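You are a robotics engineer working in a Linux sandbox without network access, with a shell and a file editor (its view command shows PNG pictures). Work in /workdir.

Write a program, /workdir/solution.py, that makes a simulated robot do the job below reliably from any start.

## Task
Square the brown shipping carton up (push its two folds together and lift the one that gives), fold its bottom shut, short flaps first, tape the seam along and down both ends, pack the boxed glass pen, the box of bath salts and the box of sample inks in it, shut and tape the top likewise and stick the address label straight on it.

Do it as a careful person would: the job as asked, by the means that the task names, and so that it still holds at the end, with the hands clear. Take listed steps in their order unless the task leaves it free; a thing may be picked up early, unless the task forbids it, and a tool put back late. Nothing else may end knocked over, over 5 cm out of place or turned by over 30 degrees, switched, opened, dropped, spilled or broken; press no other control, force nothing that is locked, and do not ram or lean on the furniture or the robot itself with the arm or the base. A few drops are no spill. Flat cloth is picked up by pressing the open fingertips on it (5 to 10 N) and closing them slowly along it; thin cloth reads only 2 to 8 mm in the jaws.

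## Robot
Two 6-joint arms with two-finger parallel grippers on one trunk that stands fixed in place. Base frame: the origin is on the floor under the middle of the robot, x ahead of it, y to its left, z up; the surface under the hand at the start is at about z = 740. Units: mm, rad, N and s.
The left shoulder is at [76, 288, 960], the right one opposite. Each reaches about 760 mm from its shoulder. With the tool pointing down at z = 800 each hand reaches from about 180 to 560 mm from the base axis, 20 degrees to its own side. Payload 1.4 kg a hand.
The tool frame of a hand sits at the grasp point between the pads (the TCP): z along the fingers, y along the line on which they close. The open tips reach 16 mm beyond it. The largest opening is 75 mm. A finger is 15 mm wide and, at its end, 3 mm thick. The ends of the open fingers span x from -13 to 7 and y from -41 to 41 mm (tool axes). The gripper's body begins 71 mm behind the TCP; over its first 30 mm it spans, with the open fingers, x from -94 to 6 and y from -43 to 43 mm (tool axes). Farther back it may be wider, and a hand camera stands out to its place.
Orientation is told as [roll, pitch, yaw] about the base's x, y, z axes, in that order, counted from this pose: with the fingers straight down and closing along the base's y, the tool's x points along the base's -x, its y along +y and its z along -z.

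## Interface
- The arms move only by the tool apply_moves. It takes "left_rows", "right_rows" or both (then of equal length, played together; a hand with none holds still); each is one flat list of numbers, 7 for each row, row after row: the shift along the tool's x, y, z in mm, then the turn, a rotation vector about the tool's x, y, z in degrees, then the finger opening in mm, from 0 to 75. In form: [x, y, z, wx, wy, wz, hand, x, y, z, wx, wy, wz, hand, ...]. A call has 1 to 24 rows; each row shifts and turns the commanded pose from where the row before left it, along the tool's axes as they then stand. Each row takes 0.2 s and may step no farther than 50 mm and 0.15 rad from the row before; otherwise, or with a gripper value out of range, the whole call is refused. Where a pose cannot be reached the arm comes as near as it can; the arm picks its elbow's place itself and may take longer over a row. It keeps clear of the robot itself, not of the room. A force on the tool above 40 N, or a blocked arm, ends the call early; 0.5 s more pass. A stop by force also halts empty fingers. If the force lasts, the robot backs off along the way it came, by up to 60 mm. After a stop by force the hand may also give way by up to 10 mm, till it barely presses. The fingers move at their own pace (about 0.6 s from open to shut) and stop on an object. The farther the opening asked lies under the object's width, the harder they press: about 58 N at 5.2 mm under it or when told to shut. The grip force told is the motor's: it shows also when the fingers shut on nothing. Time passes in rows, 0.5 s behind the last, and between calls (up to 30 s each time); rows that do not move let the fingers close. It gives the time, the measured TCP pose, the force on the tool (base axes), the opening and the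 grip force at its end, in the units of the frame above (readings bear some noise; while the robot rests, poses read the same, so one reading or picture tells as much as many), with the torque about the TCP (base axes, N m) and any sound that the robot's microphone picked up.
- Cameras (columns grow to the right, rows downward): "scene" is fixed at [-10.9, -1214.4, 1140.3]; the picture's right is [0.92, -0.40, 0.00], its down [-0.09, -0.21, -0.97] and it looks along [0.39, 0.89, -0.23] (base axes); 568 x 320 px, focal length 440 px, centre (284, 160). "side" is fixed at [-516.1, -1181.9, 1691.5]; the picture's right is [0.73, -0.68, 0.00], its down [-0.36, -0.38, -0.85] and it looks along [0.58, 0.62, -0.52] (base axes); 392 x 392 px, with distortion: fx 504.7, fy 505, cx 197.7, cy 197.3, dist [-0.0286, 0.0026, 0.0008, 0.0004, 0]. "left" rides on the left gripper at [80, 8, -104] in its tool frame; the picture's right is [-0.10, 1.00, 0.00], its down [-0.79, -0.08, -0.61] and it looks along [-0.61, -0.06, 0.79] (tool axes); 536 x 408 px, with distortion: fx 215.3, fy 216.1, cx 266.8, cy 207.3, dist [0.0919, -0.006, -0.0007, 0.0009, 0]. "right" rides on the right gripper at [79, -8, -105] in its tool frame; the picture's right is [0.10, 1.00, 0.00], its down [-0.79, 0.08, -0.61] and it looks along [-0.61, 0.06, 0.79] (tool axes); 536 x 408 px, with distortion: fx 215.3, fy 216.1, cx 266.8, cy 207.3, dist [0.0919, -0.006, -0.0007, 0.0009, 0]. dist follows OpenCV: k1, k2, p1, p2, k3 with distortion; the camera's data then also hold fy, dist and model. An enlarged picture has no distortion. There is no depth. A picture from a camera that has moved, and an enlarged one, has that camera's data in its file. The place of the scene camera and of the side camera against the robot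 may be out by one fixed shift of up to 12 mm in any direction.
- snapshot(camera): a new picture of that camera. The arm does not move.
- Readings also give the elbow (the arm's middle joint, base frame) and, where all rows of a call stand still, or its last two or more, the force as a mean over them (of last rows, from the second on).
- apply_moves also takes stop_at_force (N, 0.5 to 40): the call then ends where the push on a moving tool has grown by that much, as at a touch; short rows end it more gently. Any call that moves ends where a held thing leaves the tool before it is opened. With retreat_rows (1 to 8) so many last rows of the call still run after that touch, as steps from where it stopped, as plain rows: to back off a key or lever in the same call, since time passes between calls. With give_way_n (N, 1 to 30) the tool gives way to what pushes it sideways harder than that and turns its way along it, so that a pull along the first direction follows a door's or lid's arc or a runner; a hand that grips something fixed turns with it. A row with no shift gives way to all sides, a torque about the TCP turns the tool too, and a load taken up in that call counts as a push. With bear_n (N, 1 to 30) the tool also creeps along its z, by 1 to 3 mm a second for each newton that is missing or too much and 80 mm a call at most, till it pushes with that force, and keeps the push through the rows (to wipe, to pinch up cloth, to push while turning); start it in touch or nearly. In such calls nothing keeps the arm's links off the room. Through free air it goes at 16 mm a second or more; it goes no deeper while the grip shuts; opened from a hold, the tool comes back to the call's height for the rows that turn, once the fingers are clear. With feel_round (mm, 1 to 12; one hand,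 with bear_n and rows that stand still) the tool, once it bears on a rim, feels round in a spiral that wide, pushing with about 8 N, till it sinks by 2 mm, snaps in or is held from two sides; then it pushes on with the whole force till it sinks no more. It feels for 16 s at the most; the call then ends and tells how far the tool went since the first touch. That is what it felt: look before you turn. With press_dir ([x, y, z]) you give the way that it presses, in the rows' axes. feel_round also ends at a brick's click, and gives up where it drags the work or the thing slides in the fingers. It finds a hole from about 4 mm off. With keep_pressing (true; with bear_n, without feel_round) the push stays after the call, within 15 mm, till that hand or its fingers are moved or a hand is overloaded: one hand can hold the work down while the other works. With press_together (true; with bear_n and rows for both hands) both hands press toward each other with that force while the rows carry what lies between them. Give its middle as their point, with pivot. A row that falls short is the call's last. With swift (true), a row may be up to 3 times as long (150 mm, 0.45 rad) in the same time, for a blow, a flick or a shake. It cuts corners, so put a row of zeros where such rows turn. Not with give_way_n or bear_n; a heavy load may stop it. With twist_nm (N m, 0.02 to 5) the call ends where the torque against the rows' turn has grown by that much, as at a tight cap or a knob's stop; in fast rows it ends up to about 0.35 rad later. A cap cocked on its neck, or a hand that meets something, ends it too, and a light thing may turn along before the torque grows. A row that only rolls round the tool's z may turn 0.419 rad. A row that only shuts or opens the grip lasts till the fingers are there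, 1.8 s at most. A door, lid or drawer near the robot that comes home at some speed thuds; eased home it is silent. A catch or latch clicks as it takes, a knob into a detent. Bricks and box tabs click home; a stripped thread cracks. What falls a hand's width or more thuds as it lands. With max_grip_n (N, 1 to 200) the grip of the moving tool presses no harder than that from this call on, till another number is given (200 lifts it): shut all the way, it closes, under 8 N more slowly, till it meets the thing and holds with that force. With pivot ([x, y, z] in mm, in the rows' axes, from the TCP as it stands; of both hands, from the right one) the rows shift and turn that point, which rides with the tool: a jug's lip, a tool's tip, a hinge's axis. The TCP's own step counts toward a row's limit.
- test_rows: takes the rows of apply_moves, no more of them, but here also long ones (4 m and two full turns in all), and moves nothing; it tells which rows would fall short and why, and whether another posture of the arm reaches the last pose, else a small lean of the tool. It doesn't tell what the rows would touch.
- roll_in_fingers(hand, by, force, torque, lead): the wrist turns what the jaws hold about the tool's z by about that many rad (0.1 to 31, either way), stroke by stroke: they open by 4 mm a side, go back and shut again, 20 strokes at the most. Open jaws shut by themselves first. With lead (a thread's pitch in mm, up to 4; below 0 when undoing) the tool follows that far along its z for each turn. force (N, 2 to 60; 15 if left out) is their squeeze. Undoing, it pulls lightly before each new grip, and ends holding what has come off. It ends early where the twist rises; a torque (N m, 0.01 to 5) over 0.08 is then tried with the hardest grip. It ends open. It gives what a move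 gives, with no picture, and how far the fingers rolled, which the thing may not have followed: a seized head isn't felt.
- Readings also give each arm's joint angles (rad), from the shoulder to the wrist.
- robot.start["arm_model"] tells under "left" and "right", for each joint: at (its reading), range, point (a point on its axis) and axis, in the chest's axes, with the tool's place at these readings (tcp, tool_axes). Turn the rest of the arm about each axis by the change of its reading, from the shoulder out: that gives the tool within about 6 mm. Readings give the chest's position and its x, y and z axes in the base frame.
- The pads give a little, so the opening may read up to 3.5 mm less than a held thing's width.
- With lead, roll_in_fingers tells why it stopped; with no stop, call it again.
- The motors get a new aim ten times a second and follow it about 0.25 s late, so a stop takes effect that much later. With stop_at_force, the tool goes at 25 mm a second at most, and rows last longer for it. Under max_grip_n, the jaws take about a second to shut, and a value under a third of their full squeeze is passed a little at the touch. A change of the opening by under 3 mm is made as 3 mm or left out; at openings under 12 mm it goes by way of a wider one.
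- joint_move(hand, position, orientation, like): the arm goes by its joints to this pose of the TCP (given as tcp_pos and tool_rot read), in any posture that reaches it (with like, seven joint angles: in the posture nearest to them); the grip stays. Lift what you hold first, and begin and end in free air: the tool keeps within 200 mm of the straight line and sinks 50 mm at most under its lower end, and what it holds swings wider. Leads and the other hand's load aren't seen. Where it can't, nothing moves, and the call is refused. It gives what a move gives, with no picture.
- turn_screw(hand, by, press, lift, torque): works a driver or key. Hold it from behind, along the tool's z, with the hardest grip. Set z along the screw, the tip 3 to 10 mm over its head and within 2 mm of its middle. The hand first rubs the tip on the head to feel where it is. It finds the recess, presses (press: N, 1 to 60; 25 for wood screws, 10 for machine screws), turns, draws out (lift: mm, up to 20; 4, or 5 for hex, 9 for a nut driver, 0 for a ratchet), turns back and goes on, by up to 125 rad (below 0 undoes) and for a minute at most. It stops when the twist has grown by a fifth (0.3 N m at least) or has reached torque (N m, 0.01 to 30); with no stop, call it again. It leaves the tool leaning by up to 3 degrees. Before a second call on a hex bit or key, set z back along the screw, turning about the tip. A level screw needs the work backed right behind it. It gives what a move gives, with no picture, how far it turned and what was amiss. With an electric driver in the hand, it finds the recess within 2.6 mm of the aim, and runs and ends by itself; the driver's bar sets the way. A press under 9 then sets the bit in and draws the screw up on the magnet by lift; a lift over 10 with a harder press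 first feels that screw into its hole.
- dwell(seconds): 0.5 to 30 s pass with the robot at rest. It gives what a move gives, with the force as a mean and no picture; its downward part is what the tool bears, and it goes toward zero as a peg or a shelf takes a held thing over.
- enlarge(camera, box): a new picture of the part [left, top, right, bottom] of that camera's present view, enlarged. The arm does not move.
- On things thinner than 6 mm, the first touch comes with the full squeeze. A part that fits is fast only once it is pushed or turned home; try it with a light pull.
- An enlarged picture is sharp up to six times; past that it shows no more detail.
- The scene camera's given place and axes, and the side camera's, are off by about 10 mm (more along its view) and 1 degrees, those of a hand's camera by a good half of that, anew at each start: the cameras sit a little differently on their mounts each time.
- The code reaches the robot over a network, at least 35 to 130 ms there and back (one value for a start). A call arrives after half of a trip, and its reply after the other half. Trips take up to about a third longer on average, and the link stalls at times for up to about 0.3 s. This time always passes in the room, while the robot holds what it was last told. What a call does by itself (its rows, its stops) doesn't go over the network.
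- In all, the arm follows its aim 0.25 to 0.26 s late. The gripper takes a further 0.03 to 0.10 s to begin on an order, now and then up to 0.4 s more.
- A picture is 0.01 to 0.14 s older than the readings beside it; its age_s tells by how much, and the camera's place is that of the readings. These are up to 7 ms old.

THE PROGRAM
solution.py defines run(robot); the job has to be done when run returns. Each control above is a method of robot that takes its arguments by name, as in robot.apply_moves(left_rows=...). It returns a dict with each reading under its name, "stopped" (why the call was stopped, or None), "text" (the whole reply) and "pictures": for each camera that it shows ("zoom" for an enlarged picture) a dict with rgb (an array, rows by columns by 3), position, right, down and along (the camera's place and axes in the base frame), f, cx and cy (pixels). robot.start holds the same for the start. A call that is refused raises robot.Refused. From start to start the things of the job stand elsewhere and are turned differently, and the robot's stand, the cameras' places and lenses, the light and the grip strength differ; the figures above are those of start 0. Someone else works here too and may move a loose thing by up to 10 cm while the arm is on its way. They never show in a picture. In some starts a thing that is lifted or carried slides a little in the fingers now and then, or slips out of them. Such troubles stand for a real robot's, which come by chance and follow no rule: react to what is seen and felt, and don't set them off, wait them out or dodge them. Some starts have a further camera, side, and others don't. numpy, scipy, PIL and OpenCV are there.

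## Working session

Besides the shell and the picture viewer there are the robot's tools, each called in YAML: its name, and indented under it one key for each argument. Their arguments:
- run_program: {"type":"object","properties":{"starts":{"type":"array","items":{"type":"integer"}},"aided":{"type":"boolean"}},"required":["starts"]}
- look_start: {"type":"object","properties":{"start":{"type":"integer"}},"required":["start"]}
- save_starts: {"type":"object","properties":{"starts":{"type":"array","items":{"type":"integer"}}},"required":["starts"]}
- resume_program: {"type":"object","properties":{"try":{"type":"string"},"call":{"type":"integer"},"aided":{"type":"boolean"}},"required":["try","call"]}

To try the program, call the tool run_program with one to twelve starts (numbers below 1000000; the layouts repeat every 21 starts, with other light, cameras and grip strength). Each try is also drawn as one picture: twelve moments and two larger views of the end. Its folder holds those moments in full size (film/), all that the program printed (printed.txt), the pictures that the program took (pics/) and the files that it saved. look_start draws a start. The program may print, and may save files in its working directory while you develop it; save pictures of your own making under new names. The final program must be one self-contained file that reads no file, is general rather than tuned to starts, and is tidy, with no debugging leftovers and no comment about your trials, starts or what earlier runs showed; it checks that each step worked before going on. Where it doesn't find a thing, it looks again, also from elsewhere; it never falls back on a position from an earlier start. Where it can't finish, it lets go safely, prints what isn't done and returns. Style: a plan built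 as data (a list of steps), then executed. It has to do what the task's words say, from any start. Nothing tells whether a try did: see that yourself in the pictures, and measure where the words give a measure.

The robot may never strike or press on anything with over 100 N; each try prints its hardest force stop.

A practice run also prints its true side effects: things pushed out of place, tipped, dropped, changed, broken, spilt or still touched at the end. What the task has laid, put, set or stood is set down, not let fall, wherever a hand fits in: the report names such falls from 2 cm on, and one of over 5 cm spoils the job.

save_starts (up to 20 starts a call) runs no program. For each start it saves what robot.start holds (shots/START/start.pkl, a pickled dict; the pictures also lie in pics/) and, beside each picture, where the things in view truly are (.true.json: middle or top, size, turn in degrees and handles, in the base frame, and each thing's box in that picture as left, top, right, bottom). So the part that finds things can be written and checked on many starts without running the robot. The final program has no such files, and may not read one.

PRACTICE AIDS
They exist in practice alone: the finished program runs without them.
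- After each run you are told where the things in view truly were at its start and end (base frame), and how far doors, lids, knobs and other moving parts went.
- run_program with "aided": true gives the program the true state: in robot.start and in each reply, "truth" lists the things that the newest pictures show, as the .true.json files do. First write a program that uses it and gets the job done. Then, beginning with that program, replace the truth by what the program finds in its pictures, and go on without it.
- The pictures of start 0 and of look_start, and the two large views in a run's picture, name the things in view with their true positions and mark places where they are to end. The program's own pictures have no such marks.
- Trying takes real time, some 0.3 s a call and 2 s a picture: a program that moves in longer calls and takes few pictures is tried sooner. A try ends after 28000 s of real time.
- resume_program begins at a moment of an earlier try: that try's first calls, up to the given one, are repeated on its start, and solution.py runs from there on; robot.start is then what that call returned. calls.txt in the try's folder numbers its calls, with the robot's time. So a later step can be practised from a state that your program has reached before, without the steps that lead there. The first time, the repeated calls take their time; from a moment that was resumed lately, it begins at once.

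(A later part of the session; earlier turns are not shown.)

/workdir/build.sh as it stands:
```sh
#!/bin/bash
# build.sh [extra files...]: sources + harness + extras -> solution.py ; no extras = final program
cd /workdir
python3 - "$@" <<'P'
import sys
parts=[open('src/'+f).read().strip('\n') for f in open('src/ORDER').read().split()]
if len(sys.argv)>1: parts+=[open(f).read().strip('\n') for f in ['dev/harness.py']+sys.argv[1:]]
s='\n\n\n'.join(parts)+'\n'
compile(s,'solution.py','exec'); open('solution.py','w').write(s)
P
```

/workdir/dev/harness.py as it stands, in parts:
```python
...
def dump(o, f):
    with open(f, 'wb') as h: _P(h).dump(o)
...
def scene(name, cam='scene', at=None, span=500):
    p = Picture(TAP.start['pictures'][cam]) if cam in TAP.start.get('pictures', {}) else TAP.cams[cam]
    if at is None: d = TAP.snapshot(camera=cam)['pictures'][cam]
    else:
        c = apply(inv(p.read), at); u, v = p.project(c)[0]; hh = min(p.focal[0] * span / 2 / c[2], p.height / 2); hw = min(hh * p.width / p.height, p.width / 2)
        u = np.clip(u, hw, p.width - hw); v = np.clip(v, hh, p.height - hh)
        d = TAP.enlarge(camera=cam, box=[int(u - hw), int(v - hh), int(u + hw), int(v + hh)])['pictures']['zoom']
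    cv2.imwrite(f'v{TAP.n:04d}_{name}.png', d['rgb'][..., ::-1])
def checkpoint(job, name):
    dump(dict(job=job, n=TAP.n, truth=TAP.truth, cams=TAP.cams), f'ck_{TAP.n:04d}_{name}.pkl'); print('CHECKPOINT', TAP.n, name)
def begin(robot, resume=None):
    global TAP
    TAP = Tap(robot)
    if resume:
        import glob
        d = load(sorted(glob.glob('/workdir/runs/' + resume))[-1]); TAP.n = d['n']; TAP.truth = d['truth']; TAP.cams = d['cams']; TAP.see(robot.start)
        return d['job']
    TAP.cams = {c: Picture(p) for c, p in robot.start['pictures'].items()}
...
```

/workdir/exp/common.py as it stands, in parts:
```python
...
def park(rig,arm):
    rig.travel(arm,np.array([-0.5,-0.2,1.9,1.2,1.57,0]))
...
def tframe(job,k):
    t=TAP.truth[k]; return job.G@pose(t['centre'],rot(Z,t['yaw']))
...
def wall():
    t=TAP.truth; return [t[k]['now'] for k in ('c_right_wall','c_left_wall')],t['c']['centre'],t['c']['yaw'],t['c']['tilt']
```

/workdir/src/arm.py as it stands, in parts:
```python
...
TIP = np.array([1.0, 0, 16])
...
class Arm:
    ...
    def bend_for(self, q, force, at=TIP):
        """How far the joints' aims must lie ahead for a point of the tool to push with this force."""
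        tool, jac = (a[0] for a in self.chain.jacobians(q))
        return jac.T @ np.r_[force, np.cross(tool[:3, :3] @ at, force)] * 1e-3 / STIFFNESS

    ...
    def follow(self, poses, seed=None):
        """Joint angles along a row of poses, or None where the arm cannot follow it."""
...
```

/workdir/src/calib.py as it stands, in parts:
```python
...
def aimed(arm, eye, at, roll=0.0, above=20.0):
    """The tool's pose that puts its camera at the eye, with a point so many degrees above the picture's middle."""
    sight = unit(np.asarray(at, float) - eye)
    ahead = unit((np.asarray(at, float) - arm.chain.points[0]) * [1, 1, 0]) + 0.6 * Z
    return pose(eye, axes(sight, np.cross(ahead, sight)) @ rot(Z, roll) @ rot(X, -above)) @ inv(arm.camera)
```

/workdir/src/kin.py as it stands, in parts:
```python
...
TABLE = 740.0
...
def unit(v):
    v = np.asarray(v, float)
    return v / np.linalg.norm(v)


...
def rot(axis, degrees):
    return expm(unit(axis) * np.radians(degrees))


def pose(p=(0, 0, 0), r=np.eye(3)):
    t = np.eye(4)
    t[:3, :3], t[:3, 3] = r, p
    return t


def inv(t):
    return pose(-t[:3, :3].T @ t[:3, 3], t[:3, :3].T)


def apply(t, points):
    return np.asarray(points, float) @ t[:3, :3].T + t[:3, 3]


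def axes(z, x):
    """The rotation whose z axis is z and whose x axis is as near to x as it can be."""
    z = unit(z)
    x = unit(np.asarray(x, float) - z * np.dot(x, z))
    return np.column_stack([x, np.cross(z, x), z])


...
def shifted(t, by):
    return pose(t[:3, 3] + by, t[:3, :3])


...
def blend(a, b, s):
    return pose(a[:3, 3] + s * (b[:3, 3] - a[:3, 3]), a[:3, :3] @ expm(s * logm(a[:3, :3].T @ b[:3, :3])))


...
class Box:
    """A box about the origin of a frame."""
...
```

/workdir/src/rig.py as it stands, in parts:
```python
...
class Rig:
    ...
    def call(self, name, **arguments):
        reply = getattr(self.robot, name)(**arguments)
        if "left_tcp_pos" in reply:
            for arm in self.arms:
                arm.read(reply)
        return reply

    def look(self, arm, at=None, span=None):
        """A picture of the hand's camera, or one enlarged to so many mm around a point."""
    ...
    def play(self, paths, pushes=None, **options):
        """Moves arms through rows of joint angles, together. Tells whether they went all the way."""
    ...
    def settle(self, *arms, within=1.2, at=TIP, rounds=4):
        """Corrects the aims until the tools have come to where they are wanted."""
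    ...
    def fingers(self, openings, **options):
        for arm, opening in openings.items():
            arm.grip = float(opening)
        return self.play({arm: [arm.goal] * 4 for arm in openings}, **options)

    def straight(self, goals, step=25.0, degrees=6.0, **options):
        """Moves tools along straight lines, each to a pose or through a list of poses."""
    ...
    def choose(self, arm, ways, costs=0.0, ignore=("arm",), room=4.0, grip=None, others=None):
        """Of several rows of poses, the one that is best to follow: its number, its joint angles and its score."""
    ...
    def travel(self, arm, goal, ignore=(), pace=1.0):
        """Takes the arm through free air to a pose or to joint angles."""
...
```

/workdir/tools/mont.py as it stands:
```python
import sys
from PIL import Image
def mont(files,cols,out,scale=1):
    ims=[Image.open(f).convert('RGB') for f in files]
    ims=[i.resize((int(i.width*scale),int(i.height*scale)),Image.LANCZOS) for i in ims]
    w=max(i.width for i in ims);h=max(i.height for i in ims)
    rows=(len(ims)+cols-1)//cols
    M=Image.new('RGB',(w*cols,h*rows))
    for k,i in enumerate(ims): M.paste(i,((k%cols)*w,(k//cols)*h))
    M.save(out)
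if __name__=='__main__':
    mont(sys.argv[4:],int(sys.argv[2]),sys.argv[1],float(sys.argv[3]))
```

resume_program:
  try: "009_start4"
  call: 90
  aided: true

```text
start 4: the program ran to its end; ended at 269 s after 41 calls; force stops 0; side effects: none; picture: runs/012_start4/film.png
truly, at the start (base frame, mm): brown shipping carton middle [353.0, -154.0, 742.0], turned -77.0 degrees; boxed glass pen middle [313.0, 116.0, 756.0], turned 73.0 degrees; brown shipping carton inside top [305.0, -165.0, 818.0], turned -77.0 degrees; box of bath salts middle [478.0, 219.0, 760.0], turned -14.0 degrees; box of sample inks middle [436.0, 91.0, 762.0], turned -161.0 degrees; address label middle [581.0, 65.0, 815.0], turned -85.0 degrees; brown shipping carton left wall middle [344.0, -115.0, 748.0], turned to 2.0 degrees (shut 90.0, open 0.0); brown shipping carton front bottom flap middle [262.0, -175.0, 742.0], turned to 0.0 degrees (shut 90.0, open 0.0); brown shipping carton back wall middle [386.0, -301.0, 751.0], turned to 178.0 degrees (shut 90.0, open 0.0); brown shipping carton left bottom flap middle [257.0, -135.0, 748.0], turned to 0.0 degrees (shut 90.0, open 0.0); brown shipping carton back bottom flap middle [295.0, -321.0, 751.0], turned to 0.0 degrees (shut 90.0, open 0.0); brown shipping carton front top flap middle [445.0, -134.0, 742.0], turned to 0.0 degrees (shut 90.0, open 0.0); brown shipping carton left top flap middle [432.0, -95.0, 748.0], turned to 0.0 degrees (shut 90.0, open 0.0); brown shipping carton right wall middle [395.0, -340.0, 744.0], turned to 2.0 degrees (shut 90.0, open 0.0); brown shipping carton back top flap middle [478.0, -280.0, 751.0], turned to 0.0 degrees (shut 90.0, open 0.0); brown shipping carton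 right bottom flap middle [307.0, -359.0, 744.0], turned to -0.0 degrees (shut 90.0, open 0.0)
truly, at the end (base frame, mm): brown shipping carton middle [356.0, -151.0, 742.0], turned -77.0 degrees; boxed glass pen middle [295.0, 322.0, 756.0], turned 79.0 degrees; brown shipping carton inside top [307.0, -162.0, 818.0], turned -77.0 degrees; box of bath salts middle [502.0, 368.0, 760.0], turned -1.0 degrees; box of sample inks middle [412.0, 321.0, 762.0], turned -151.0 degrees; address label middle [581.0, 65.0, 815.0], turned -85.0 degrees; brown shipping carton left wall middle [344.0, -101.0, 783.0], turned to 30.3 degrees (shut 90.0, open 0.0); brown shipping carton right wall middle [396.0, -327.0, 780.0], turned to 30.3 degrees (shut 90.0, open 0.0); brown shipping carton back wall middle [385.0, -277.0, 821.0], turned to 149.7 degrees (shut 90.0, open 0.0); brown shipping carton left bottom flap middle [256.0, -121.0, 783.0], turned to 0.0 degrees (shut 90.0, open 0.0); brown shipping carton left top flap middle [432.0, -80.0, 783.0], turned to 0.0 degrees (shut 90.0, open 0.0); brown shipping carton right bottom flap middle [309.0, -347.0, 780.0], turned to -0.0 degrees (shut 90.0, open 0.0); brown shipping carton right top flap middle [484.0, -306.0, 780.0], turned to -0.0 degrees (shut 90.0, open 0.0); brown shipping carton back bottom flap middle [293.0, -298.0, 821.0], turned to 0.0 degrees (shut 90.0, open 0.0); brown shipping carton back top flap middle [476.0, -256.0, 821.0], turned to 0.0 degrees (shut 90.0, open 0.0); brown shipping carton front bottom flap middle [264.0, -172.0, 742.0], turned to 0.0 degrees (shut 90.0, open 0.0)
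truly, parts that move: brown shipping carton left wall turns from 90 (shut) to 0 (open) degrees: 2 at the start, 2 to 84.9 on the way, 30.3 at the end; brown shipping carton front bottom flap turns from 90 (shut) to 0 (open) degrees: 0 at the start, 0 to 0 on the way, 0 at the end; brown shipping carton back wall turns from 90 (shut) to 0 (open) degrees: 178 at the start, 95.1 to 178 on the way, 149.7 at the end; brown shipping carton left bottom flap turns from 90 (shut) to 0 (open) degrees: 0 at the start, 0 to 0 on the way, 0 at the end; brown shipping carton back bottom flap turns from 90 (shut) to 0 (open) degrees: 0 at the start, 0 to 0 on the way, 0 at the end; brown shipping carton front top flap turns from 90 (shut) to 0 (open) degrees: 0 at the start, 0 to 0.1 on the way, 0.1 at the end; brown shipping carton left top flap turns from 90 (shut) to 0 (open) degrees: 0 at the start, 0 to 0 on the way, 0 at the end; brown shipping carton right wall turns from 90 (shut) to 0 (open) degrees: 2 at the start, 2 to 84.9 on the way, 30.3 at the end
[353.0, -154.0, 742.0], -77.0, 0)
(45, 3) L [-116.4   -0.4    1.7] R [249.    1.1  99.8] [ 7.4 -1.3 -0.9] ([8.2, 8.2], [353.0, -154.0, 742.0], -77.0, 0)
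(60, 2) L [-116.7   -0.7    1.5] R [239.7   3.9 123.3] [ 9.4 -1.5  0.5] ([8.1, 8.1], [353.0, -154.0, 742.0], -77.0, 0)
(75, 1) L [-119.5   -0.5    0.5] R [193.8  12.3 140.2] [6.7 3.9 2.7] ([53.6, 53.6], [353.0, -154.0, 742.0], -77.0, 0)
(90, 1) L [-118.9    0.4    0.7] R [130.8   2.2 145. ] [4.4 5.5 1. ] ([84.9, 84.9], [353.0, -154.0, 742.0], -77.0, 0)
80 L [-119.5   -0.5    0.5] R [153.    2.  142.7] [-2.  -4.2 -0.7] ([75.3, 75.3], [356.0, -151.0, 744.0], -77.0, 0)
70 L [-119.5   -0.5    0.5] R [177.9   2.  136. ] [-2.9 -4.5 -1.5] ([64.3, 64.3], [355.0, -151.0, 745.0], -77.0, 1)
60 L [-119.5   -0.5    0.5] R [199.4   1.8 125.2] [-2.9 -4.4 -0.6] ([54.2, 54.2], [355.0, -151.0, 745.0], -77.0, 2)
50 L [-118.8    0.1    0.9] R [220.4   2.  111.7] [-4.1 -4.2 -0.3] ([32.0, 32.0], [356.0, -151.0, 742.0], -77.0, 0)
40 L [-118.8    0.1    0.9] R [236.1   1.   93.9] [-4.5 -5.8 -0.2] ([30.3, 30.3], [356.0, -151.0, 742.0], -77.0, 0)
60 L [-118.6   -1.1    0.7] R [199.4   1.2 124.8] [ 3.2  4.2 -0.6] ([30.3, 30.3], [356.0, -151.0, 742.0], -77.0, 0)
80 L [-119.    -1.4    0.6] R [150.6   0.7 143.6] [3.8 5.7 0. ] ([30.3, 30.3], [356.0, -151.0, 742.0], -77.0, 0)
100 L [-119.    -1.4    0.6] R [ 98.9   0.6 143.7] [ 2.6  4.9 -0.5] ([30.3, 30.3], [356.0, -151.0, 742.0], -77.0, 0)
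115 L [-118.9   -1.3    0.7] R [ 60.4  -0.2 132.4] [ 1.8  1.8 -1. ] ([30.3, 30.3], [356.0, -151.0, 742.0], -77.0, 0)
100 L [-118.9   -1.3    0.7] R [ 96.5   0.8 143.4] [-2.2 -5.  -0.5] ([30.3, 30.3], [356.0, -151.0, 742.0], -77.0, 0)
90 L [-118.9   -1.3    0.7] R [122.3   1.2 145.7] [-4.9 -8.3 -0.5] ([30.3, 30.3], [356.0, -151.0, 742.0], -77.0, 0)
80 L [-118.8   -1.3    0.6] R [147.5   0.8 144.2] [-2.1 -2.1  0.5] ([30.3, 30.3], [356.0, -151.0, 742.0], -77.0, 0)
70 L [-118.8   -1.3    0.6] R [173.3   0.5 136.9] [-3.9 -4.6 -1.5] ([30.3, 30.3], [356.0, -151.0, 742.0], -77.0, 0)
60 L [-118.8   -1.3    0.6] R [197.7   1.2 126.4] [-4.9 -4.1 -0.7] ([30.3, 30.3], [356.0, -151.0, 742.0], -77.0, 0)
50 L [-118.6   -1.1    0.9] R [217.8   0.1 111.9] [-6.1 -7.  -0.5] ([30.3, 30.3], [356.0, -151.0, 742.0], -77.0, 0)
10s L [-118.9   -1.4    0.8] R [219.3   1.3 111.6] [-3.1 -2.   0.2] ([30.3, 30.3], [356.0, -151.0, 742.0], -77.0, 0)
40s L [-118.6   -1.5    0.9] R [220.6   1.6 111.8] [-1.8 -1.1  0.7] ([30.3, 30.3], [356.0, -151.0, 742.0], -77.0, 0)
CHECKPOINT 131 sq
```

```bash
cd /workdir; head -9 runs/012_start4/printed.txt; python3 tools/mont.py /tmp/m.png 2 1.2 runs/012_start4/v*.png
```

```text
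(2, 12) L [-116.2    0.4    3.8] R [260.1  -0.1   1.2] [11.  -1.6  0.2] ([2.0, 2.0], [353.0, -154.0, 742.0], -77.0, 0)
(2, 24) L [-114.2    1.     5.1] R [257.1  -0.2   1. ] [21.7  0.1 -0.6] ([2.5, 2.5], [353.0, -154.0, 742.0], -77.0, 0)
(4, 24) L [-114.6    0.7    4.3] R [256.9  -0.6   5.1] [21.6 -0.2 -1.3] ([4.1, 4.1], [353.0, -154.0, 742.0], -77.0, 0)
(7, 20) L [-114.9    1.2    3.9] R [257.7  -1.   13.1] [16.8  0.7 -1. ] ([7.2, 7.2], [353.0, -154.0, 742.0], -77.0, 0)
(12, 14) L [-115.3    0.3    3. ] R [258.3  -2.7  24.4] [11.6 -0.8 -1.1] ([11.7, 11.7], [353.0, -154.0, 742.0], -77.0, 0)
(20, 8) L [-115.6   -0.3    2.2] R [258.6  -2.7  44.3] [ 7.1  0.6 -1.3] ([10.3, 10.3], [353.0, -154.0, 742.0], -77.0, 0)
(30, 5) L [-116.1   -0.2    2. ] R [255.6  -1.3  67.8] [ 5.   0.3 -1.8] ([8.2, 8.2], [353.0, -154.0, 742.0], -77.0, 0)
(45, 3) L [-116.4   -0.4    1.7] R [249.    1.1  99.8] [ 7.4 -1.3 -0.9] ([8.2, 8.2], [353.0, -154.0, 742.0], -77.0, 0)
(60, 2) L [-116.7   -0.7    1.5] R [239.7   3.9 123.3] [ 9.4 -1.5  0.5] ([8.1, 8.1], [353.0, -154.0, 742.0], -77.0, 0)
```

View /tmp/m.png

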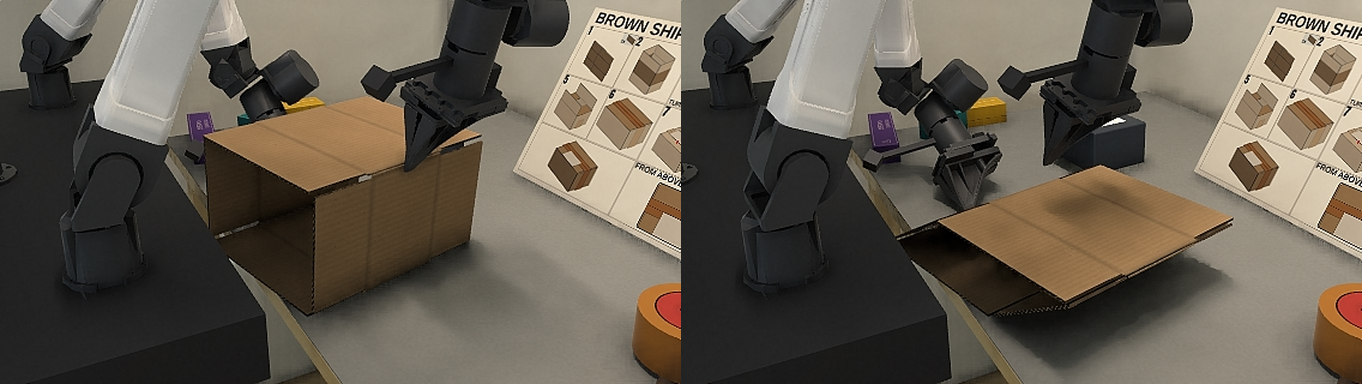

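```bash
cd /workdir
cat > exp/sq.py <<'EOF'
class Sq:
    def __init__(s,job):
        s.job=job; s.rig=job.rig; s.L,s.R=job.rig.arms; s.C=job.C; s.ex,s.ey=s.C[:3,0],s.C[:3,1]
    def hand(s,p,tilt,pitch=0):
        r=rot(s.ex,pitch)@axes(-Z*np.cos(np.radians(tilt))+s.ex*np.sin(np.radians(tilt)),-s.ey); return pose(apply(s.C,p)-r@TIP,r)
    def loc(s,a): return apply(inv(s.C),apply(a.tool,TIP))
    def go(s,goals,n=4):
        Q={a:a.follow([blend(a.target,p,(k+1)/n) for k in range(n)]) for a,(p,f) in goals.items()}
        P={a:np.linspace(a.push,a.bend_for(Q[a][-1],f),n+1)[1:] for a,(p,f) in goals.items()}
        s.rig.play(Q,P)
    def say(s,tag): print(tag,'L',s.loc(s.L),'R',s.loc(s.R),s.C[:3,:3].T@s.R.force,wall()[0][0],TAP.truth['c_right_wall']['pivot'])
    def corner(s,th,out=0):
        a=np.radians(th); return np.array([115+150*np.cos(a)+(3.5+out)*np.sin(a)+5-max(th-90,0)/15,0,150*np.sin(a)-3.2-out*np.cos(a)+max(th-90,0)/10])
    def hr(s,th,out=0): return s.hand(s.corner(th,out),np.interp(th,[0,30,80,110],[0,-10,-10,15]))
    def force(s,th):
        f=np.interp(th,[2,5,8,12,20,30,45,60,90],[24,24,22,19,14,10,7,5,4]); d=unit(s.corner(th)-[-115,0,0])
        return -s.C[:3,:3]@d*f-Z*np.interp(th,[90,110],[0,4])
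    def bend(s,a,b,step=12):
        for th in np.linspace(a,b,2+int(abs(b-a)/step))[1:]:
            f=s.force(th); g={s.R:(s.hr(th),f)}
            if th<112: g[s.L]=(s.hand([-117,0,1],np.interp(th,[60,100],[45,55])),-f*[1,1,0]-Z*(2+np.linalg.norm(f)*.15))
            else: g[s.L]=(s.hand([-300,0,30],55),0*Z)
            s.go(g,4 if th<112 or s.loc(s.L)[0]<-200 else 8); s.say(round(th))
    def release(s,a):
        s.go({s.R:(s.hr(a),0*Z)})
        for th in np.arange(a-10,a-70,-15): s.go({s.R:(s.hr(th,3),0*Z)},3)
        s.go({s.R:(s.hr(th,40),0*Z)}); s.say('released')
    def start(s):
        rig,L,R=s.rig,s.L,s.R; rig.fingers({L:0,R:0})
        rig.travel(L,s.hand([-135,0,50],45)); rig.travel(R,s.hand([285,0,50],0)); rig.settle(L,R)
        rig.straight({L:s.hand([-124,0,1.5],45),R:s.hand([280,0,2],0)}); rig.settle(R,within=0.6)
        s.go({L:(s.hand([-117,0,1],45),-Z*2),R:(s.hr(2),0*Z)}); s.bend(2,2); s.bend(2,8,3); s.bend(8,30,6)
EOF
cat > exp/e3.py <<'EOF'
def run(robot):
    job=begin(robot,'009*/ck_0090*'); s=Sq(job); s.start(); s.bend(30,90,15); checkpoint(job,'sq90')
    job.rig.call('dwell',seconds=30); s.say('held'); s.release(90)
    for top in (120,150):
        th=wall()[0][0]; s.go({s.R:(s.hr(th-5,30),0*Z),s.L:(s.hand([-124,0,3],45),0*Z)},8); s.go({s.R:(s.hr(th-5,0),0*Z)})
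        s.bend(th,top,15); scene(f'o{top}',at=apply(s.C,[0,0,70])); s.release(top)
    checkpoint(job,'over')
EOF
./build.sh exp/common.py exp/sq.py exp/e3.py
```

```text
(no output)
```

resume_program:
  try: "009_start4"
  call: 90
  aided: true

```text
start 4: the program ran to its end; ended at 290 s after 62 calls; force stops 0; side effects: po carton right is still touched; picture: runs/013_start4/film.png
truly, at the start (base frame, mm): brown shipping carton middle [353.0, -154.0, 742.0], turned -77.0 degrees; boxed glass pen middle [313.0, 116.0, 756.0], turned 73.0 degrees; brown shipping carton inside top [305.0, -165.0, 818.0], turned -77.0 degrees; box of bath salts middle [478.0, 219.0, 760.0], turned -14.0 degrees; box of sample inks middle [436.0, 91.0, 762.0], turned -161.0 degrees; address label middle [581.0, 65.0, 815.0], turned -85.0 degrees; brown shipping carton left wall middle [344.0, -115.0, 748.0], turned to 2.0 degrees (shut 90.0, open 0.0); brown shipping carton front bottom flap middle [262.0, -175.0, 742.0], turned to 0.0 degrees (shut 90.0, open 0.0); brown shipping carton back wall middle [386.0, -301.0, 751.0], turned to 178.0 degrees (shut 90.0, open 0.0); brown shipping carton left bottom flap middle [257.0, -135.0, 748.0], turned to 0.0 degrees (shut 90.0, open 0.0); brown shipping carton back bottom flap middle [295.0, -321.0, 751.0], turned to 0.0 degrees (shut 90.0, open 0.0); brown shipping carton front top flap middle [445.0, -134.0, 742.0], turned to 0.0 degrees (shut 90.0, open 0.0); brown shipping carton left top flap middle [432.0, -95.0, 748.0], turned to 0.0 degrees (shut 90.0, open 0.0); brown shipping carton right wall middle [395.0, -340.0, 744.0], turned to 2.0 degrees (shut 90.0, open 0.0); brown shipping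 carton back top flap middle [478.0, -280.0, 751.0], turned to 0.0 degrees (shut 90.0, open 0.0); brown shipping carton right bottom flap middle [307.0, -359.0, 744.0], turned to -0.0 degrees (shut 90.0, open 0.0)
truly, at the end (base frame, mm): brown shipping carton middle [380.0, -268.0, 742.0], turned -77.0 degrees; boxed glass pen middle [295.0, 322.0, 756.0], turned 79.0 degrees; brown shipping carton inside top [331.0, -279.0, 818.0], turned -77.0 degrees; box of bath salts middle [502.0, 368.0, 760.0], turned -1.0 degrees; box of sample inks middle [412.0, 321.0, 762.0], turned -151.0 degrees; address label middle [581.0, 65.0, 815.0], turned -85.0 degrees; brown shipping carton right wall middle [394.0, -331.0, 799.0], turned to 133.9 degrees (shut 90.0, open 0.0); brown shipping carton back wall middle [357.0, -167.0, 853.0], turned to 46.1 degrees (shut 90.0, open 0.0); brown shipping carton right bottom flap middle [306.0, -350.0, 799.0], turned to -0.0 degrees (shut 90.0, open 0.0); brown shipping carton right top flap middle [481.0, -311.0, 799.0], turned to -0.0 degrees (shut 90.0, open 0.0); brown shipping carton back bottom flap middle [266.0, -187.0, 853.0], turned to 0.0 degrees (shut 90.0, open 0.0); brown shipping carton back top flap middle [449.0, -146.0, 853.0], turned to 0.0 degrees (shut 90.0, open 0.0); brown shipping carton front bottom flap middle [288.0, -289.0, 742.0], turned to 0.0 degrees (shut 90.0, open 0.0); brown shipping carton front top flap middle [471.0, -248.0, 742.0], turned to 0.3 degrees (shut 90.0, open 0.0); brown shipping carton left wall middle [343.0, -104.0, 796.0], turned to 133.9 degrees (shut 90.0, open 0.0); brown shipping carton left bottom flap middle [255.0, -123.0, 796.0], turned to -0.0 degrees (shut 90.0, open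 0.0)
truly, parts that move: brown shipping carton left wall turns from 90 (shut) to 0 (open) degrees: 2 at the start, 2 to 135 on the way, 133.9 at the end; brown shipping carton front bottom flap turns from 90 (shut) to 0 (open) degrees: 0 at the start, 0 to 0.1 on the way, 0 at the end; brown shipping carton back wall turns from 90 (shut) to 0 (open) degrees: 178 at the start, 45 to 178 on the way, 46.1 at the end; brown shipping carton left bottom flap turns from 90 (shut) to 0 (open) degrees: 0 at the start, 0 to 0 on the way, -0 at the end; brown shipping carton back bottom flap turns from 90 (shut) to 0 (open) degrees: 0 at the start, 0 to 0 on the way, 0 at the end; brown shipping carton front top flap turns from 90 (shut) to 0 (open) degrees: 0 at the start, 0 to 0.3 on the way, 0.3 at the end; brown shipping carton left top flap turns from 90 (shut) to 0 (open) degrees: 0 at the start, 0 to 1.1 on the way, 1.1 at the end; brown shipping carton right wall turns from 90 (shut) to 0 (open) degrees: 2 at the start, 2 to 135 on the way, 133.9 at the end
2.7] 65.4 [378.0, -266.0, 743.0]
78 L [-115.4   -0.2    1.6] R [147.5  -1.2 140.6] [4.9 4.7 1.8] 79.0 [377.0, -266.0, 743.0]
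90 L [-115.7    0.     1.7] R [114.7  -0.2 143.8] [3.2 2.9 1.2] 92.4 [378.0, -266.0, 744.0]
CHECKPOINT 114 sq90
held L [-116.2   -0.8    0.7] R [113.6  -0.5 143.4] [2.  2.5 0.8] 93.0 [377.0, -266.0, 744.0]
released L [-115.9   -0.5    1. ] R [266.5   0.8  49.8] [-5.1 -5.  -0.2] 44.8 [379.0, -265.0, 743.0]
57 L [-117.4    2.8    1.5] R [187.2  -0.5 121.7] [ 3.9  4.8 -0.4] 62.1 [378.0, -265.0, 743.0]
70 L [-116.     2.     1.6] R [159.   -2.4 134.2] [ 4.7  1.2 -0.1] 74.2 [378.0, -266.0, 744.0]
82 L [-116.5    1.9    1. ] R [131.2  -0.5 142. ] [2.2 4.8 1.1] 85.1 [378.0, -265.0, 746.0]
95 L [-116.6    1.6    0.8] R [100.    1.  140.4] [1.7 4.5 0.8] 98.4 [379.0, -265.0, 744.0]
107 L [-116.5    1.9    1.2] R [ 64.4   0.8 129.6] [ 2.8 -4.2  0.1] 114.0 [379.0, -265.0, 744.0]
  >> 129  ["left hand out of reach, approached as far as the arm can: row 7 (row 7: the arm would meet the robot's body; short by 6.0 mm and 0.0 rad)"]
120 L [-270.8    0.6   25.9] R [ 33.8   2.3 118.3] [ 4.1 -4.9  0.4] 111.3 [372.0, -226.0, 743.0]
released L [-271.7   -0.    25.5] R [215.7   2.3 109. ] [-3.5 -4.2 -0.3] 57.6 [361.0, -176.0, 743.0]
71 L [-118.7    0.4    7.2] R [168.1   6.3 141.9] [6.2 4.4 6.2] 68.7 [386.0, -263.0, 743.0]
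84 L [-118.7    1.     1.7] R [122.1   5.5 152. ] [1.7 1.6 7.4] 87.1 [386.0, -263.0, 743.0]
97 L [-119.     1.1    1.3] R [ 82.8   4.3 149.2] [ 0.5 -0.   7.7] 102.9 [386.0, -263.0, 743.0]
110 L [-118.4    0.4    1.1] R [ 46.    3.4 136.3] [ 1.4 -7.9  7. ] 118.2 [386.0, -263.0, 744.0]
  >> 143  ["left hand out of reach, approached as far as the arm can: row 7 (row 7: the arm would meet the robot's body; short by 7.0 mm and 0.0 rad)"]
124 L [-270.2   -0.3   27.2] R [ 16.5   6.  113.3] [-0.4  2.3  4. ] 133.4 [389.0, -267.0, 743.0]
  >> 144  ["left hand out of reach, approached as far as the arm can: row 1 (row 1: the arm would meet the robot's body; short by 10.0 mm and 0.0 rad)"]
137 L [-270.2   -0.3   27.2] R [ 13.    5.6 110.1] [ 2.1 -1.5  8.4] 135.0 [389.0, -267.0, 743.0]
  >> 145  ["left hand out of reach, approached as far as the arm can: row 1 (row 1: the arm would meet the robot's body; short by 9.0 mm and 0.0 rad)"]
150 L [-270.2   -0.3   27.2] R [ 12.    6.  109.7] [ 2.1 -1.1 15.3] 135.0 [389.0, -267.0, 743.0]
released L [-270.7   -0.8   27.1] R [132.   -2.9 113. ] [-2.7 -4.2  1.2] 133.9 [405.0, -380.0, 743.0]
CHECKPOINT 152 over
```

```bash
cd /workdir
cat > exp/e3.py <<'EOF'
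def run(robot):
    job=begin(robot,'013*/ck_0152*'); s=Sq(job); rig=job.rig
    scene('a',at=apply(s.C,[50,0,70]))
    def rel():
        for k in range(5): s.go({s.R:(shifted(s.R.target,(s.ex*.6+Z*.8)*22),0*Z)},2); s.say(k)
    rel(); scene('b',at=apply(s.C,[50,0,70]))
    for t in (5,30,30): rig.call('dwell',seconds=t); s.say(t)
    checkpoint(job,'free')
EOF
./build.sh exp/common.py exp/sq.py exp/e3.py
```

```text
(no output)
```

resume_program:
  try: "013_start4"
  call: 152
  aided: true

```text
start 4: the program crashed; ended at 294 s after 5 calls; force stops 0; side effects: none; picture: runs/014_start4/film.png
truly, at the start (base frame, mm): brown shipping carton middle [353.0, -154.0, 742.0], turned -77.0 degrees; boxed glass pen middle [313.0, 116.0, 756.0], turned 73.0 degrees; brown shipping carton inside top [305.0, -165.0, 818.0], turned -77.0 degrees; box of bath salts middle [478.0, 219.0, 760.0], turned -14.0 degrees; box of sample inks middle [436.0, 91.0, 762.0], turned -161.0 degrees; address label middle [581.0, 65.0, 815.0], turned -85.0 degrees; brown shipping carton left wall middle [344.0, -115.0, 748.0], turned to 2.0 degrees (shut 90.0, open 0.0); brown shipping carton front bottom flap middle [262.0, -175.0, 742.0], turned to 0.0 degrees (shut 90.0, open 0.0); brown shipping carton back wall middle [386.0, -301.0, 751.0], turned to 178.0 degrees (shut 90.0, open 0.0); brown shipping carton left bottom flap middle [257.0, -135.0, 748.0], turned to 0.0 degrees (shut 90.0, open 0.0); brown shipping carton back bottom flap middle [295.0, -321.0, 751.0], turned to 0.0 degrees (shut 90.0, open 0.0); brown shipping carton front top flap middle [445.0, -134.0, 742.0], turned to 0.0 degrees (shut 90.0, open 0.0); brown shipping carton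 left top flap middle [432.0, -95.0, 748.0], turned to 0.0 degrees (shut 90.0, open 0.0); brown shipping carton right wall middle [395.0, -340.0, 744.0], turned to 2.0 degrees (shut 90.0, open 0.0); brown shipping carton back top flap middle [478.0, -280.0, 751.0], turned to 0.0 degrees (shut 90.0, open 0.0); brown shipping carton right bottom flap middle [307.0, -359.0, 744.0], turned to -0.0 degrees (shut 90.0, open 0.0)
truly, at the end (base frame, mm): brown shipping carton middle [379.0, -265.0, 742.0], turned -78.0 degrees; boxed glass pen middle [295.0, 322.0, 756.0], turned 79.0 degrees; brown shipping carton inside top [331.0, -276.0, 818.0], turned -78.0 degrees; box of bath salts middle [502.0, 368.0, 760.0], turned -1.0 degrees; box of sample inks middle [412.0, 321.0, 762.0], turned -151.0 degrees; address label middle [581.0, 65.0, 815.0], turned -85.0 degrees; brown shipping carton back wall middle [378.0, -261.0, 895.0], turned to 88.5 degrees (shut 90.0, open 0.0); brown shipping carton right wall middle [404.0, -377.0, 819.0], turned to 91.5 degrees (shut 90.0, open 0.0); brown shipping carton back bottom flap middle [286.0, -281.0, 895.0], turned to 0.0 degrees (shut 90.0, open 0.0); brown shipping carton back top flap middle [470.0, -240.0, 895.0], turned to 0.0 degrees (shut 90.0, open 0.0); brown shipping carton right bottom flap middle [316.0, -396.0, 819.0], turned to -0.0 degrees (shut 90.0, open 0.0); brown shipping carton right top flap middle [492.0, -358.0, 819.0], turned to -0.0 degrees (shut 90.0, open 0.0); brown shipping carton front bottom flap middle [287.0, -285.0, 742.0], turned to 0.0 degrees (shut 90.0, open 0.0); brown shipping carton left wall middle [353.0, -149.0, 819.0], turned to 91.5 degrees (shut 90.0, open 0.0); brown shipping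 carton front top flap middle [471.0, -245.0, 742.0], turned to 0.3 degrees (shut 90.0, open 0.0); brown shipping carton left bottom flap middle [266.0, -168.0, 819.0], turned to -0.0 degrees (shut 90.0, open 0.0)
truly, parts that move: brown shipping carton left wall turns from 90 (shut) to 0 (open) degrees: 2 at the start, 2 to 135 on the way, 91.5 at the end; brown shipping carton front bottom flap turns from 90 (shut) to 0 (open) degrees: 0 at the start, 0 to 0.1 on the way, 0 at the end; brown shipping carton back wall turns from 90 (shut) to 0 (open) degrees: 178 at the start, 45 to 178 on the way, 88.5 at the end; brown shipping carton left bottom flap turns from 90 (shut) to 0 (open) degrees: 0 at the start, 0 to 0 on the way, -0 at the end; brown shipping carton back bottom flap turns from 90 (shut) to 0 (open) degrees: 0 at the start, 0 to 0 on the way, 0 at the end; brown shipping carton front top flap turns from 90 (shut) to 0 (open) degrees: 0 at the start, 0 to 0.3 on the way, 0.3 at the end; brown shipping carton left top flap turns from 90 (shut) to 0 (open) degrees: 0 at the start, 0 to 1.1 on the way, 1.1 at the end; brown shipping carton right wall turns from 90 (shut) to 0 (open) degrees: 2 at the start, 2 to 135 on the way, 91.5 at the end
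0 L [-270.6   -1.    27.3] R [147.4  -3.5 125.7] [-1.4  0.2 -1.3] 126.2 [405.0, -380.0, 743.0]
1 L [-270.6   -1.    27.3] R [162.9  -2.6 141.6] [-2.1 -3.2 -0.4] 115.8 [404.0, -377.0, 743.0]
2 L [-270.6   -1.    27.3] R [176.3  -3.3 158.3] [-3.7 -6.9 -2.2] 93.9 [404.0, -377.0, 743.0]
3 L [-270.4   -0.7   27.8] R [190.8  -2.4 177.1] [-2.3 -5.  -1.8] 91.5 [404.0, -377.0, 743.0]
Traceback (most recent call last):
  File "solution.py", line 1124, in run
    rel(); scene('b',at=apply(s.C,[50,0,70]))
    ~~~^^
  File "solution.py", line 1123, in rel
    for k in range(5): s.go({s.R:(shifted(s.R.target,(s.ex*.6+Z*.8)*22),0*Z)},2); s.say(k)
                       ~~~~^^^^^^^^^^^^^^^^^^^^^^^^^^^^^^^^^^^^^^^^^^^^^^^^^^^^^
  File "solution.py", line 1093, in go
    P={a:np.linspace(a.push,a.bend_for(Q[a][-1],f),n+1)[1:] for a,(p,f) in goals.items()}
                                       ~~~~^^^^
TypeError: 'NoneType' object is not subscriptable
```

```bash
cd /workdir
cat > exp/e5.py <<'EOF'
def run(robot):
    job=begin(robot,'013*/ck_0152*'); s=Sq(job); rig=job.rig; L,R=rig.arms
    for k in range(4): s.go({s.R:(shifted(s.R.target,(s.ex*.6+Z*.8)*22),0*Z)},2)
    rig.obstacles['c']=[Box(tframe(job,'c'),[-120,-133,0],[120,133,157])]
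    rig.fingers({L:75,R:75}); park(rig,L)
    for t in (5,30): rig.call('dwell',seconds=t); s.say(t)
    Gn=tframe(job,'red_tape_gun'); Gn[2,3]=TABLE; pics=[]
    for eye,at in (((20,0,230),(20,0,30)),((-80,-10,190),(-80,-10,30)),((130,-40,130),(130,-40,30)),((90,-130,100),(130,-40,30)),((110,60,110),(130,-40,30)),((-40,-130,120),(-40,-20,30)),((-60,90,150),(-40,0,30)),((190,-60,140),(130,-40,30))):
        opts=[(r,ab) for r in range(-150,181,30) for ab in (10,20,30,36)]
        k,q,sc=rig.choose(R,[[aimed(R,apply(Gn,eye),apply(Gn,at),r,ab)] for r,ab in opts],np.array([ab/10 for r,ab in opts]),room=6)
        print(eye,k is not None and opts[k])
        if k is None: continue
        rig.travel(R,q[0]); pics.append(rig.look(R)); pics.append(rig.look(R,apply(Gn,at),110 if at[0]>100 else 200))
    print(TAP.truth['red_tape_gun']); dump(dict(pics=pics,G=Gn),'gun.pkl')
    park(rig,R); checkpoint(job,'free')
EOF
./build.sh exp/common.py exp/sq.py exp/e5.py
```

```text
(no output)
```

resume_program:
  try: "013_start4"
  call: 152
  aided: true

```text
start 4: the program ran to its end; ended at 349 s after 18 calls; force stops 0; side effects: none; picture: runs/015_start4/film.png
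truly, at the start (base frame, mm): brown shipping carton middle [353.0, -154.0, 742.0], turned -77.0 degrees; boxed glass pen middle [313.0, 116.0, 756.0], turned 73.0 degrees; brown shipping carton inside top [305.0, -165.0, 818.0], turned -77.0 degrees; box of bath salts middle [478.0, 219.0, 760.0], turned -14.0 degrees; box of sample inks middle [436.0, 91.0, 762.0], turned -161.0 degrees; address label middle [581.0, 65.0, 815.0], turned -85.0 degrees; brown shipping carton left wall middle [344.0, -115.0, 748.0], turned to 2.0 degrees (shut 90.0, open 0.0); brown shipping carton front bottom flap middle [262.0, -175.0, 742.0], turned to 0.0 degrees (shut 90.0, open 0.0); brown shipping carton back wall middle [386.0, -301.0, 751.0], turned to 178.0 degrees (shut 90.0, open 0.0); brown shipping carton left bottom flap middle [257.0, -135.0, 748.0], turned to 0.0 degrees (shut 90.0, open 0.0); brown shipping carton back bottom flap middle [295.0, -321.0, 751.0], turned to 0.0 degrees (shut 90.0, open 0.0); brown shipping carton front top flap middle [445.0, -134.0, 742.0], turned to 0.0 degrees (shut 90.0, open 0.0); brown shipping carton left top flap middle [432.0, -95.0, 748.0], turned to 0.0 degrees (shut 90.0, open 0.0); brown shipping carton right wall middle [395.0, -340.0, 744.0], turned to 2.0 degrees (shut 90.0, open 0.0); brown shipping carton back top flap middle [478.0, -280.0, 751.0], turned to 0.0 degrees (shut 90.0, open 0.0); brown shipping carton right bottom flap middle [307.0, -359.0, 744.0], turned to -0.0 degrees (shut 90.0, open 0.0)
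truly, at the end (base frame, mm): brown shipping carton middle [389.0, -252.0, 742.0], turned -85.0 degrees; boxed glass pen middle [296.0, 323.0, 756.0], turned 80.0 degrees; brown shipping carton inside top [340.0, -256.0, 818.0], turned -85.0 degrees; box of bath salts middle [502.0, 368.0, 760.0], turned -1.0 degrees; box of sample inks middle [412.0, 321.0, 762.0], turned -151.0 degrees; address label middle [581.0, 65.0, 815.0], turned -85.0 degrees; brown shipping carton back bottom flap middle [303.0, -340.0, 872.0], turned to 0.0 degrees (shut 90.0, open 0.0); brown shipping carton right bottom flap middle [314.0, -416.0, 806.0], turned to -0.0 degrees (shut 90.0, open 0.0); brown shipping carton back wall middle [396.0, -332.0, 872.0], turned to 122.6 degrees (shut 90.0, open 0.0); brown shipping carton right wall middle [403.0, -408.0, 806.0], turned to 57.4 degrees (shut 90.0, open 0.0); brown shipping carton back top flap middle [490.0, -323.0, 872.0], turned to 0.0 degrees (shut 90.0, open 0.0); brown shipping carton front bottom flap middle [296.0, -260.0, 742.0], turned to 0.1 degrees (shut 90.0, open 0.0); brown shipping carton left bottom flap middle [293.0, -184.0, 808.0], turned to 0.0 degrees (shut 90.0, open 0.0); brown shipping carton right top flap middle [493.0, -400.0, 806.0], turned to 0.0 degrees (shut 90.0, open 0.0); brown shipping carton left wall middle [382.0, -176.0, 808.0], turned to 57.4 degrees (shut 90.0, open 0.0); brown shipping carton front top flap middle [483.0, -243.0, 742.0], turned to 0.3 degrees (shut 90.0, open 0.0)
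truly, parts that move: brown shipping carton left wall turns from 90 (shut) to 0 (open) degrees: 2 at the start, 2 to 133.9 on the way, 57.4 at the end; brown shipping carton front bottom flap turns from 90 (shut) to 0 (open) degrees: 0 at the start, 0 to 0.1 on the way, 0.1 at the end; brown shipping carton back wall turns from 90 (shut) to 0 (open) degrees: 178 at the start, 46.1 to 178 on the way, 122.6 at the end; brown shipping carton left bottom flap turns from 90 (shut) to 0 (open) degrees: 0 at the start, 0 to 0 on the way, 0 at the end; brown shipping carton back bottom flap turns from 90 (shut) to 0 (open) degrees: 0 at the start, 0 to 0 on the way, 0 at the end; brown shipping carton front top flap turns from 90 (shut) to 0 (open) degrees: 0 at the start, 0 to 0.3 on the way, 0.3 at the end; brown shipping carton left top flap turns from 90 (shut) to 0 (open) degrees: 0 at the start, 0 to 1.1 on the way, 1.1 at the end; brown shipping carton right wall turns from 90 (shut) to 0 (open) degrees: 2 at the start, 2 to 133.9 on the way, 57.4 at the end
5 L [-566.5   49.   252.4] R [192.1  -1.7 177.6] [-0.6 -2.   0.1] 91.5 [404.0, -377.0, 743.0]
30 L [-567.3   49.8  254.2] R [192.6  -2.2 177.3] [-0.8 -2.3 -0.8] 91.5 [404.0, -377.0, 743.0]
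(20, 0, 230) (-120, 10)
(-80, -10, 190) (-120, 36)
(130, -40, 130) False
(90, -130, 100) False
(110, 60, 110) False
(-40, -130, 120) False
(-60, 90, 150) (30, 36)
(190, -60, 140) False
{'name': 'red tape gun', 'centre': [502.0, -658.0, 769.0], 'size': [307.0, 125.0, 58.0], 'yaw': 13.0, 'tilt': 0, 'foot_top_z': [740.0, 798.0], 'handles': [[415.0, -696.0, 769.0]], 'n': 169}
CHECKPOINT 170 free
```

View /workdir/runs/015_start4/film.png

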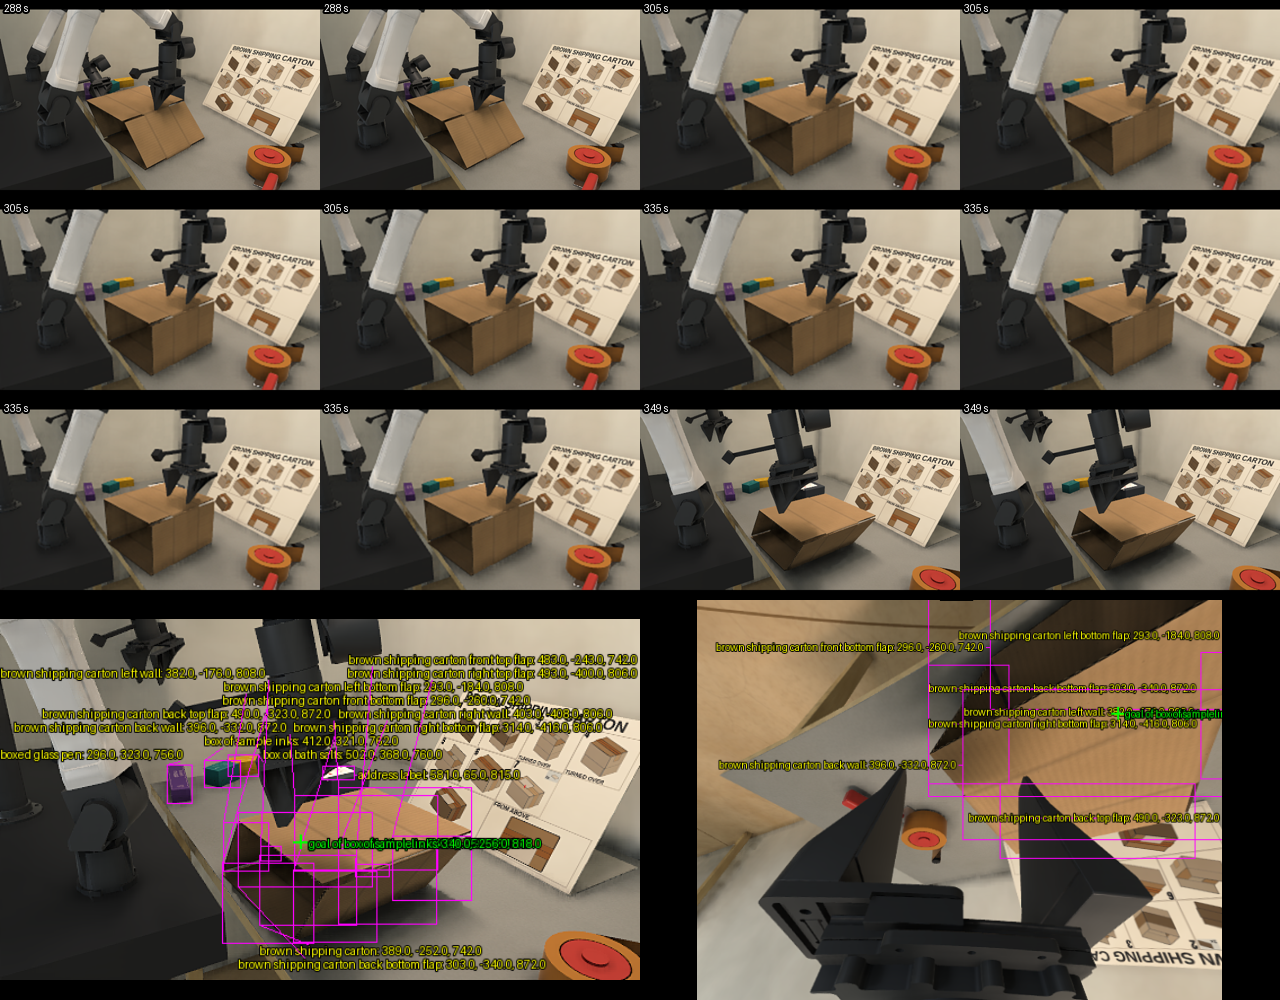

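```bash
cd /workdir; tail -22 runs/015_start4/calls.txt | cut -c1-150; ls runs/015_start4/pics | tail -14; python3 tools/mont.py /tmp/m.png 2 1.2 $(ls runs/015_start4/pics/*.png | tail -6)
```

```text
149 285.8 s apply_moves
150 287.1 s apply_moves
151 288.3 s apply_moves
152 289.8 s apply_moves
153 290.9 s apply_moves
154 291.9 s apply_moves
155 292.9 s apply_moves
156 294.0 s apply_moves
157 295.5 s apply_moves
158 299.0 s apply_moves
159 304.6 s dwell
160 335.2 s dwell
161 338.4 s apply_moves
162 338.5 s snapshot
163 338.7 s enlarge
164 340.5 s apply_moves
165 340.7 s snapshot
166 340.8 s enlarge
167 346.3 s apply_moves
168 346.5 s snapshot
169 346.6 s enlarge
170 349.3 s apply_moves
199_right.json
199_right.png
200_zoom.json
200_zoom.png
202_right.json
202_right.png
203_zoom.json
203_zoom.png
205_right.json
205_right.png
206_zoom.json
206_zoom.png
```

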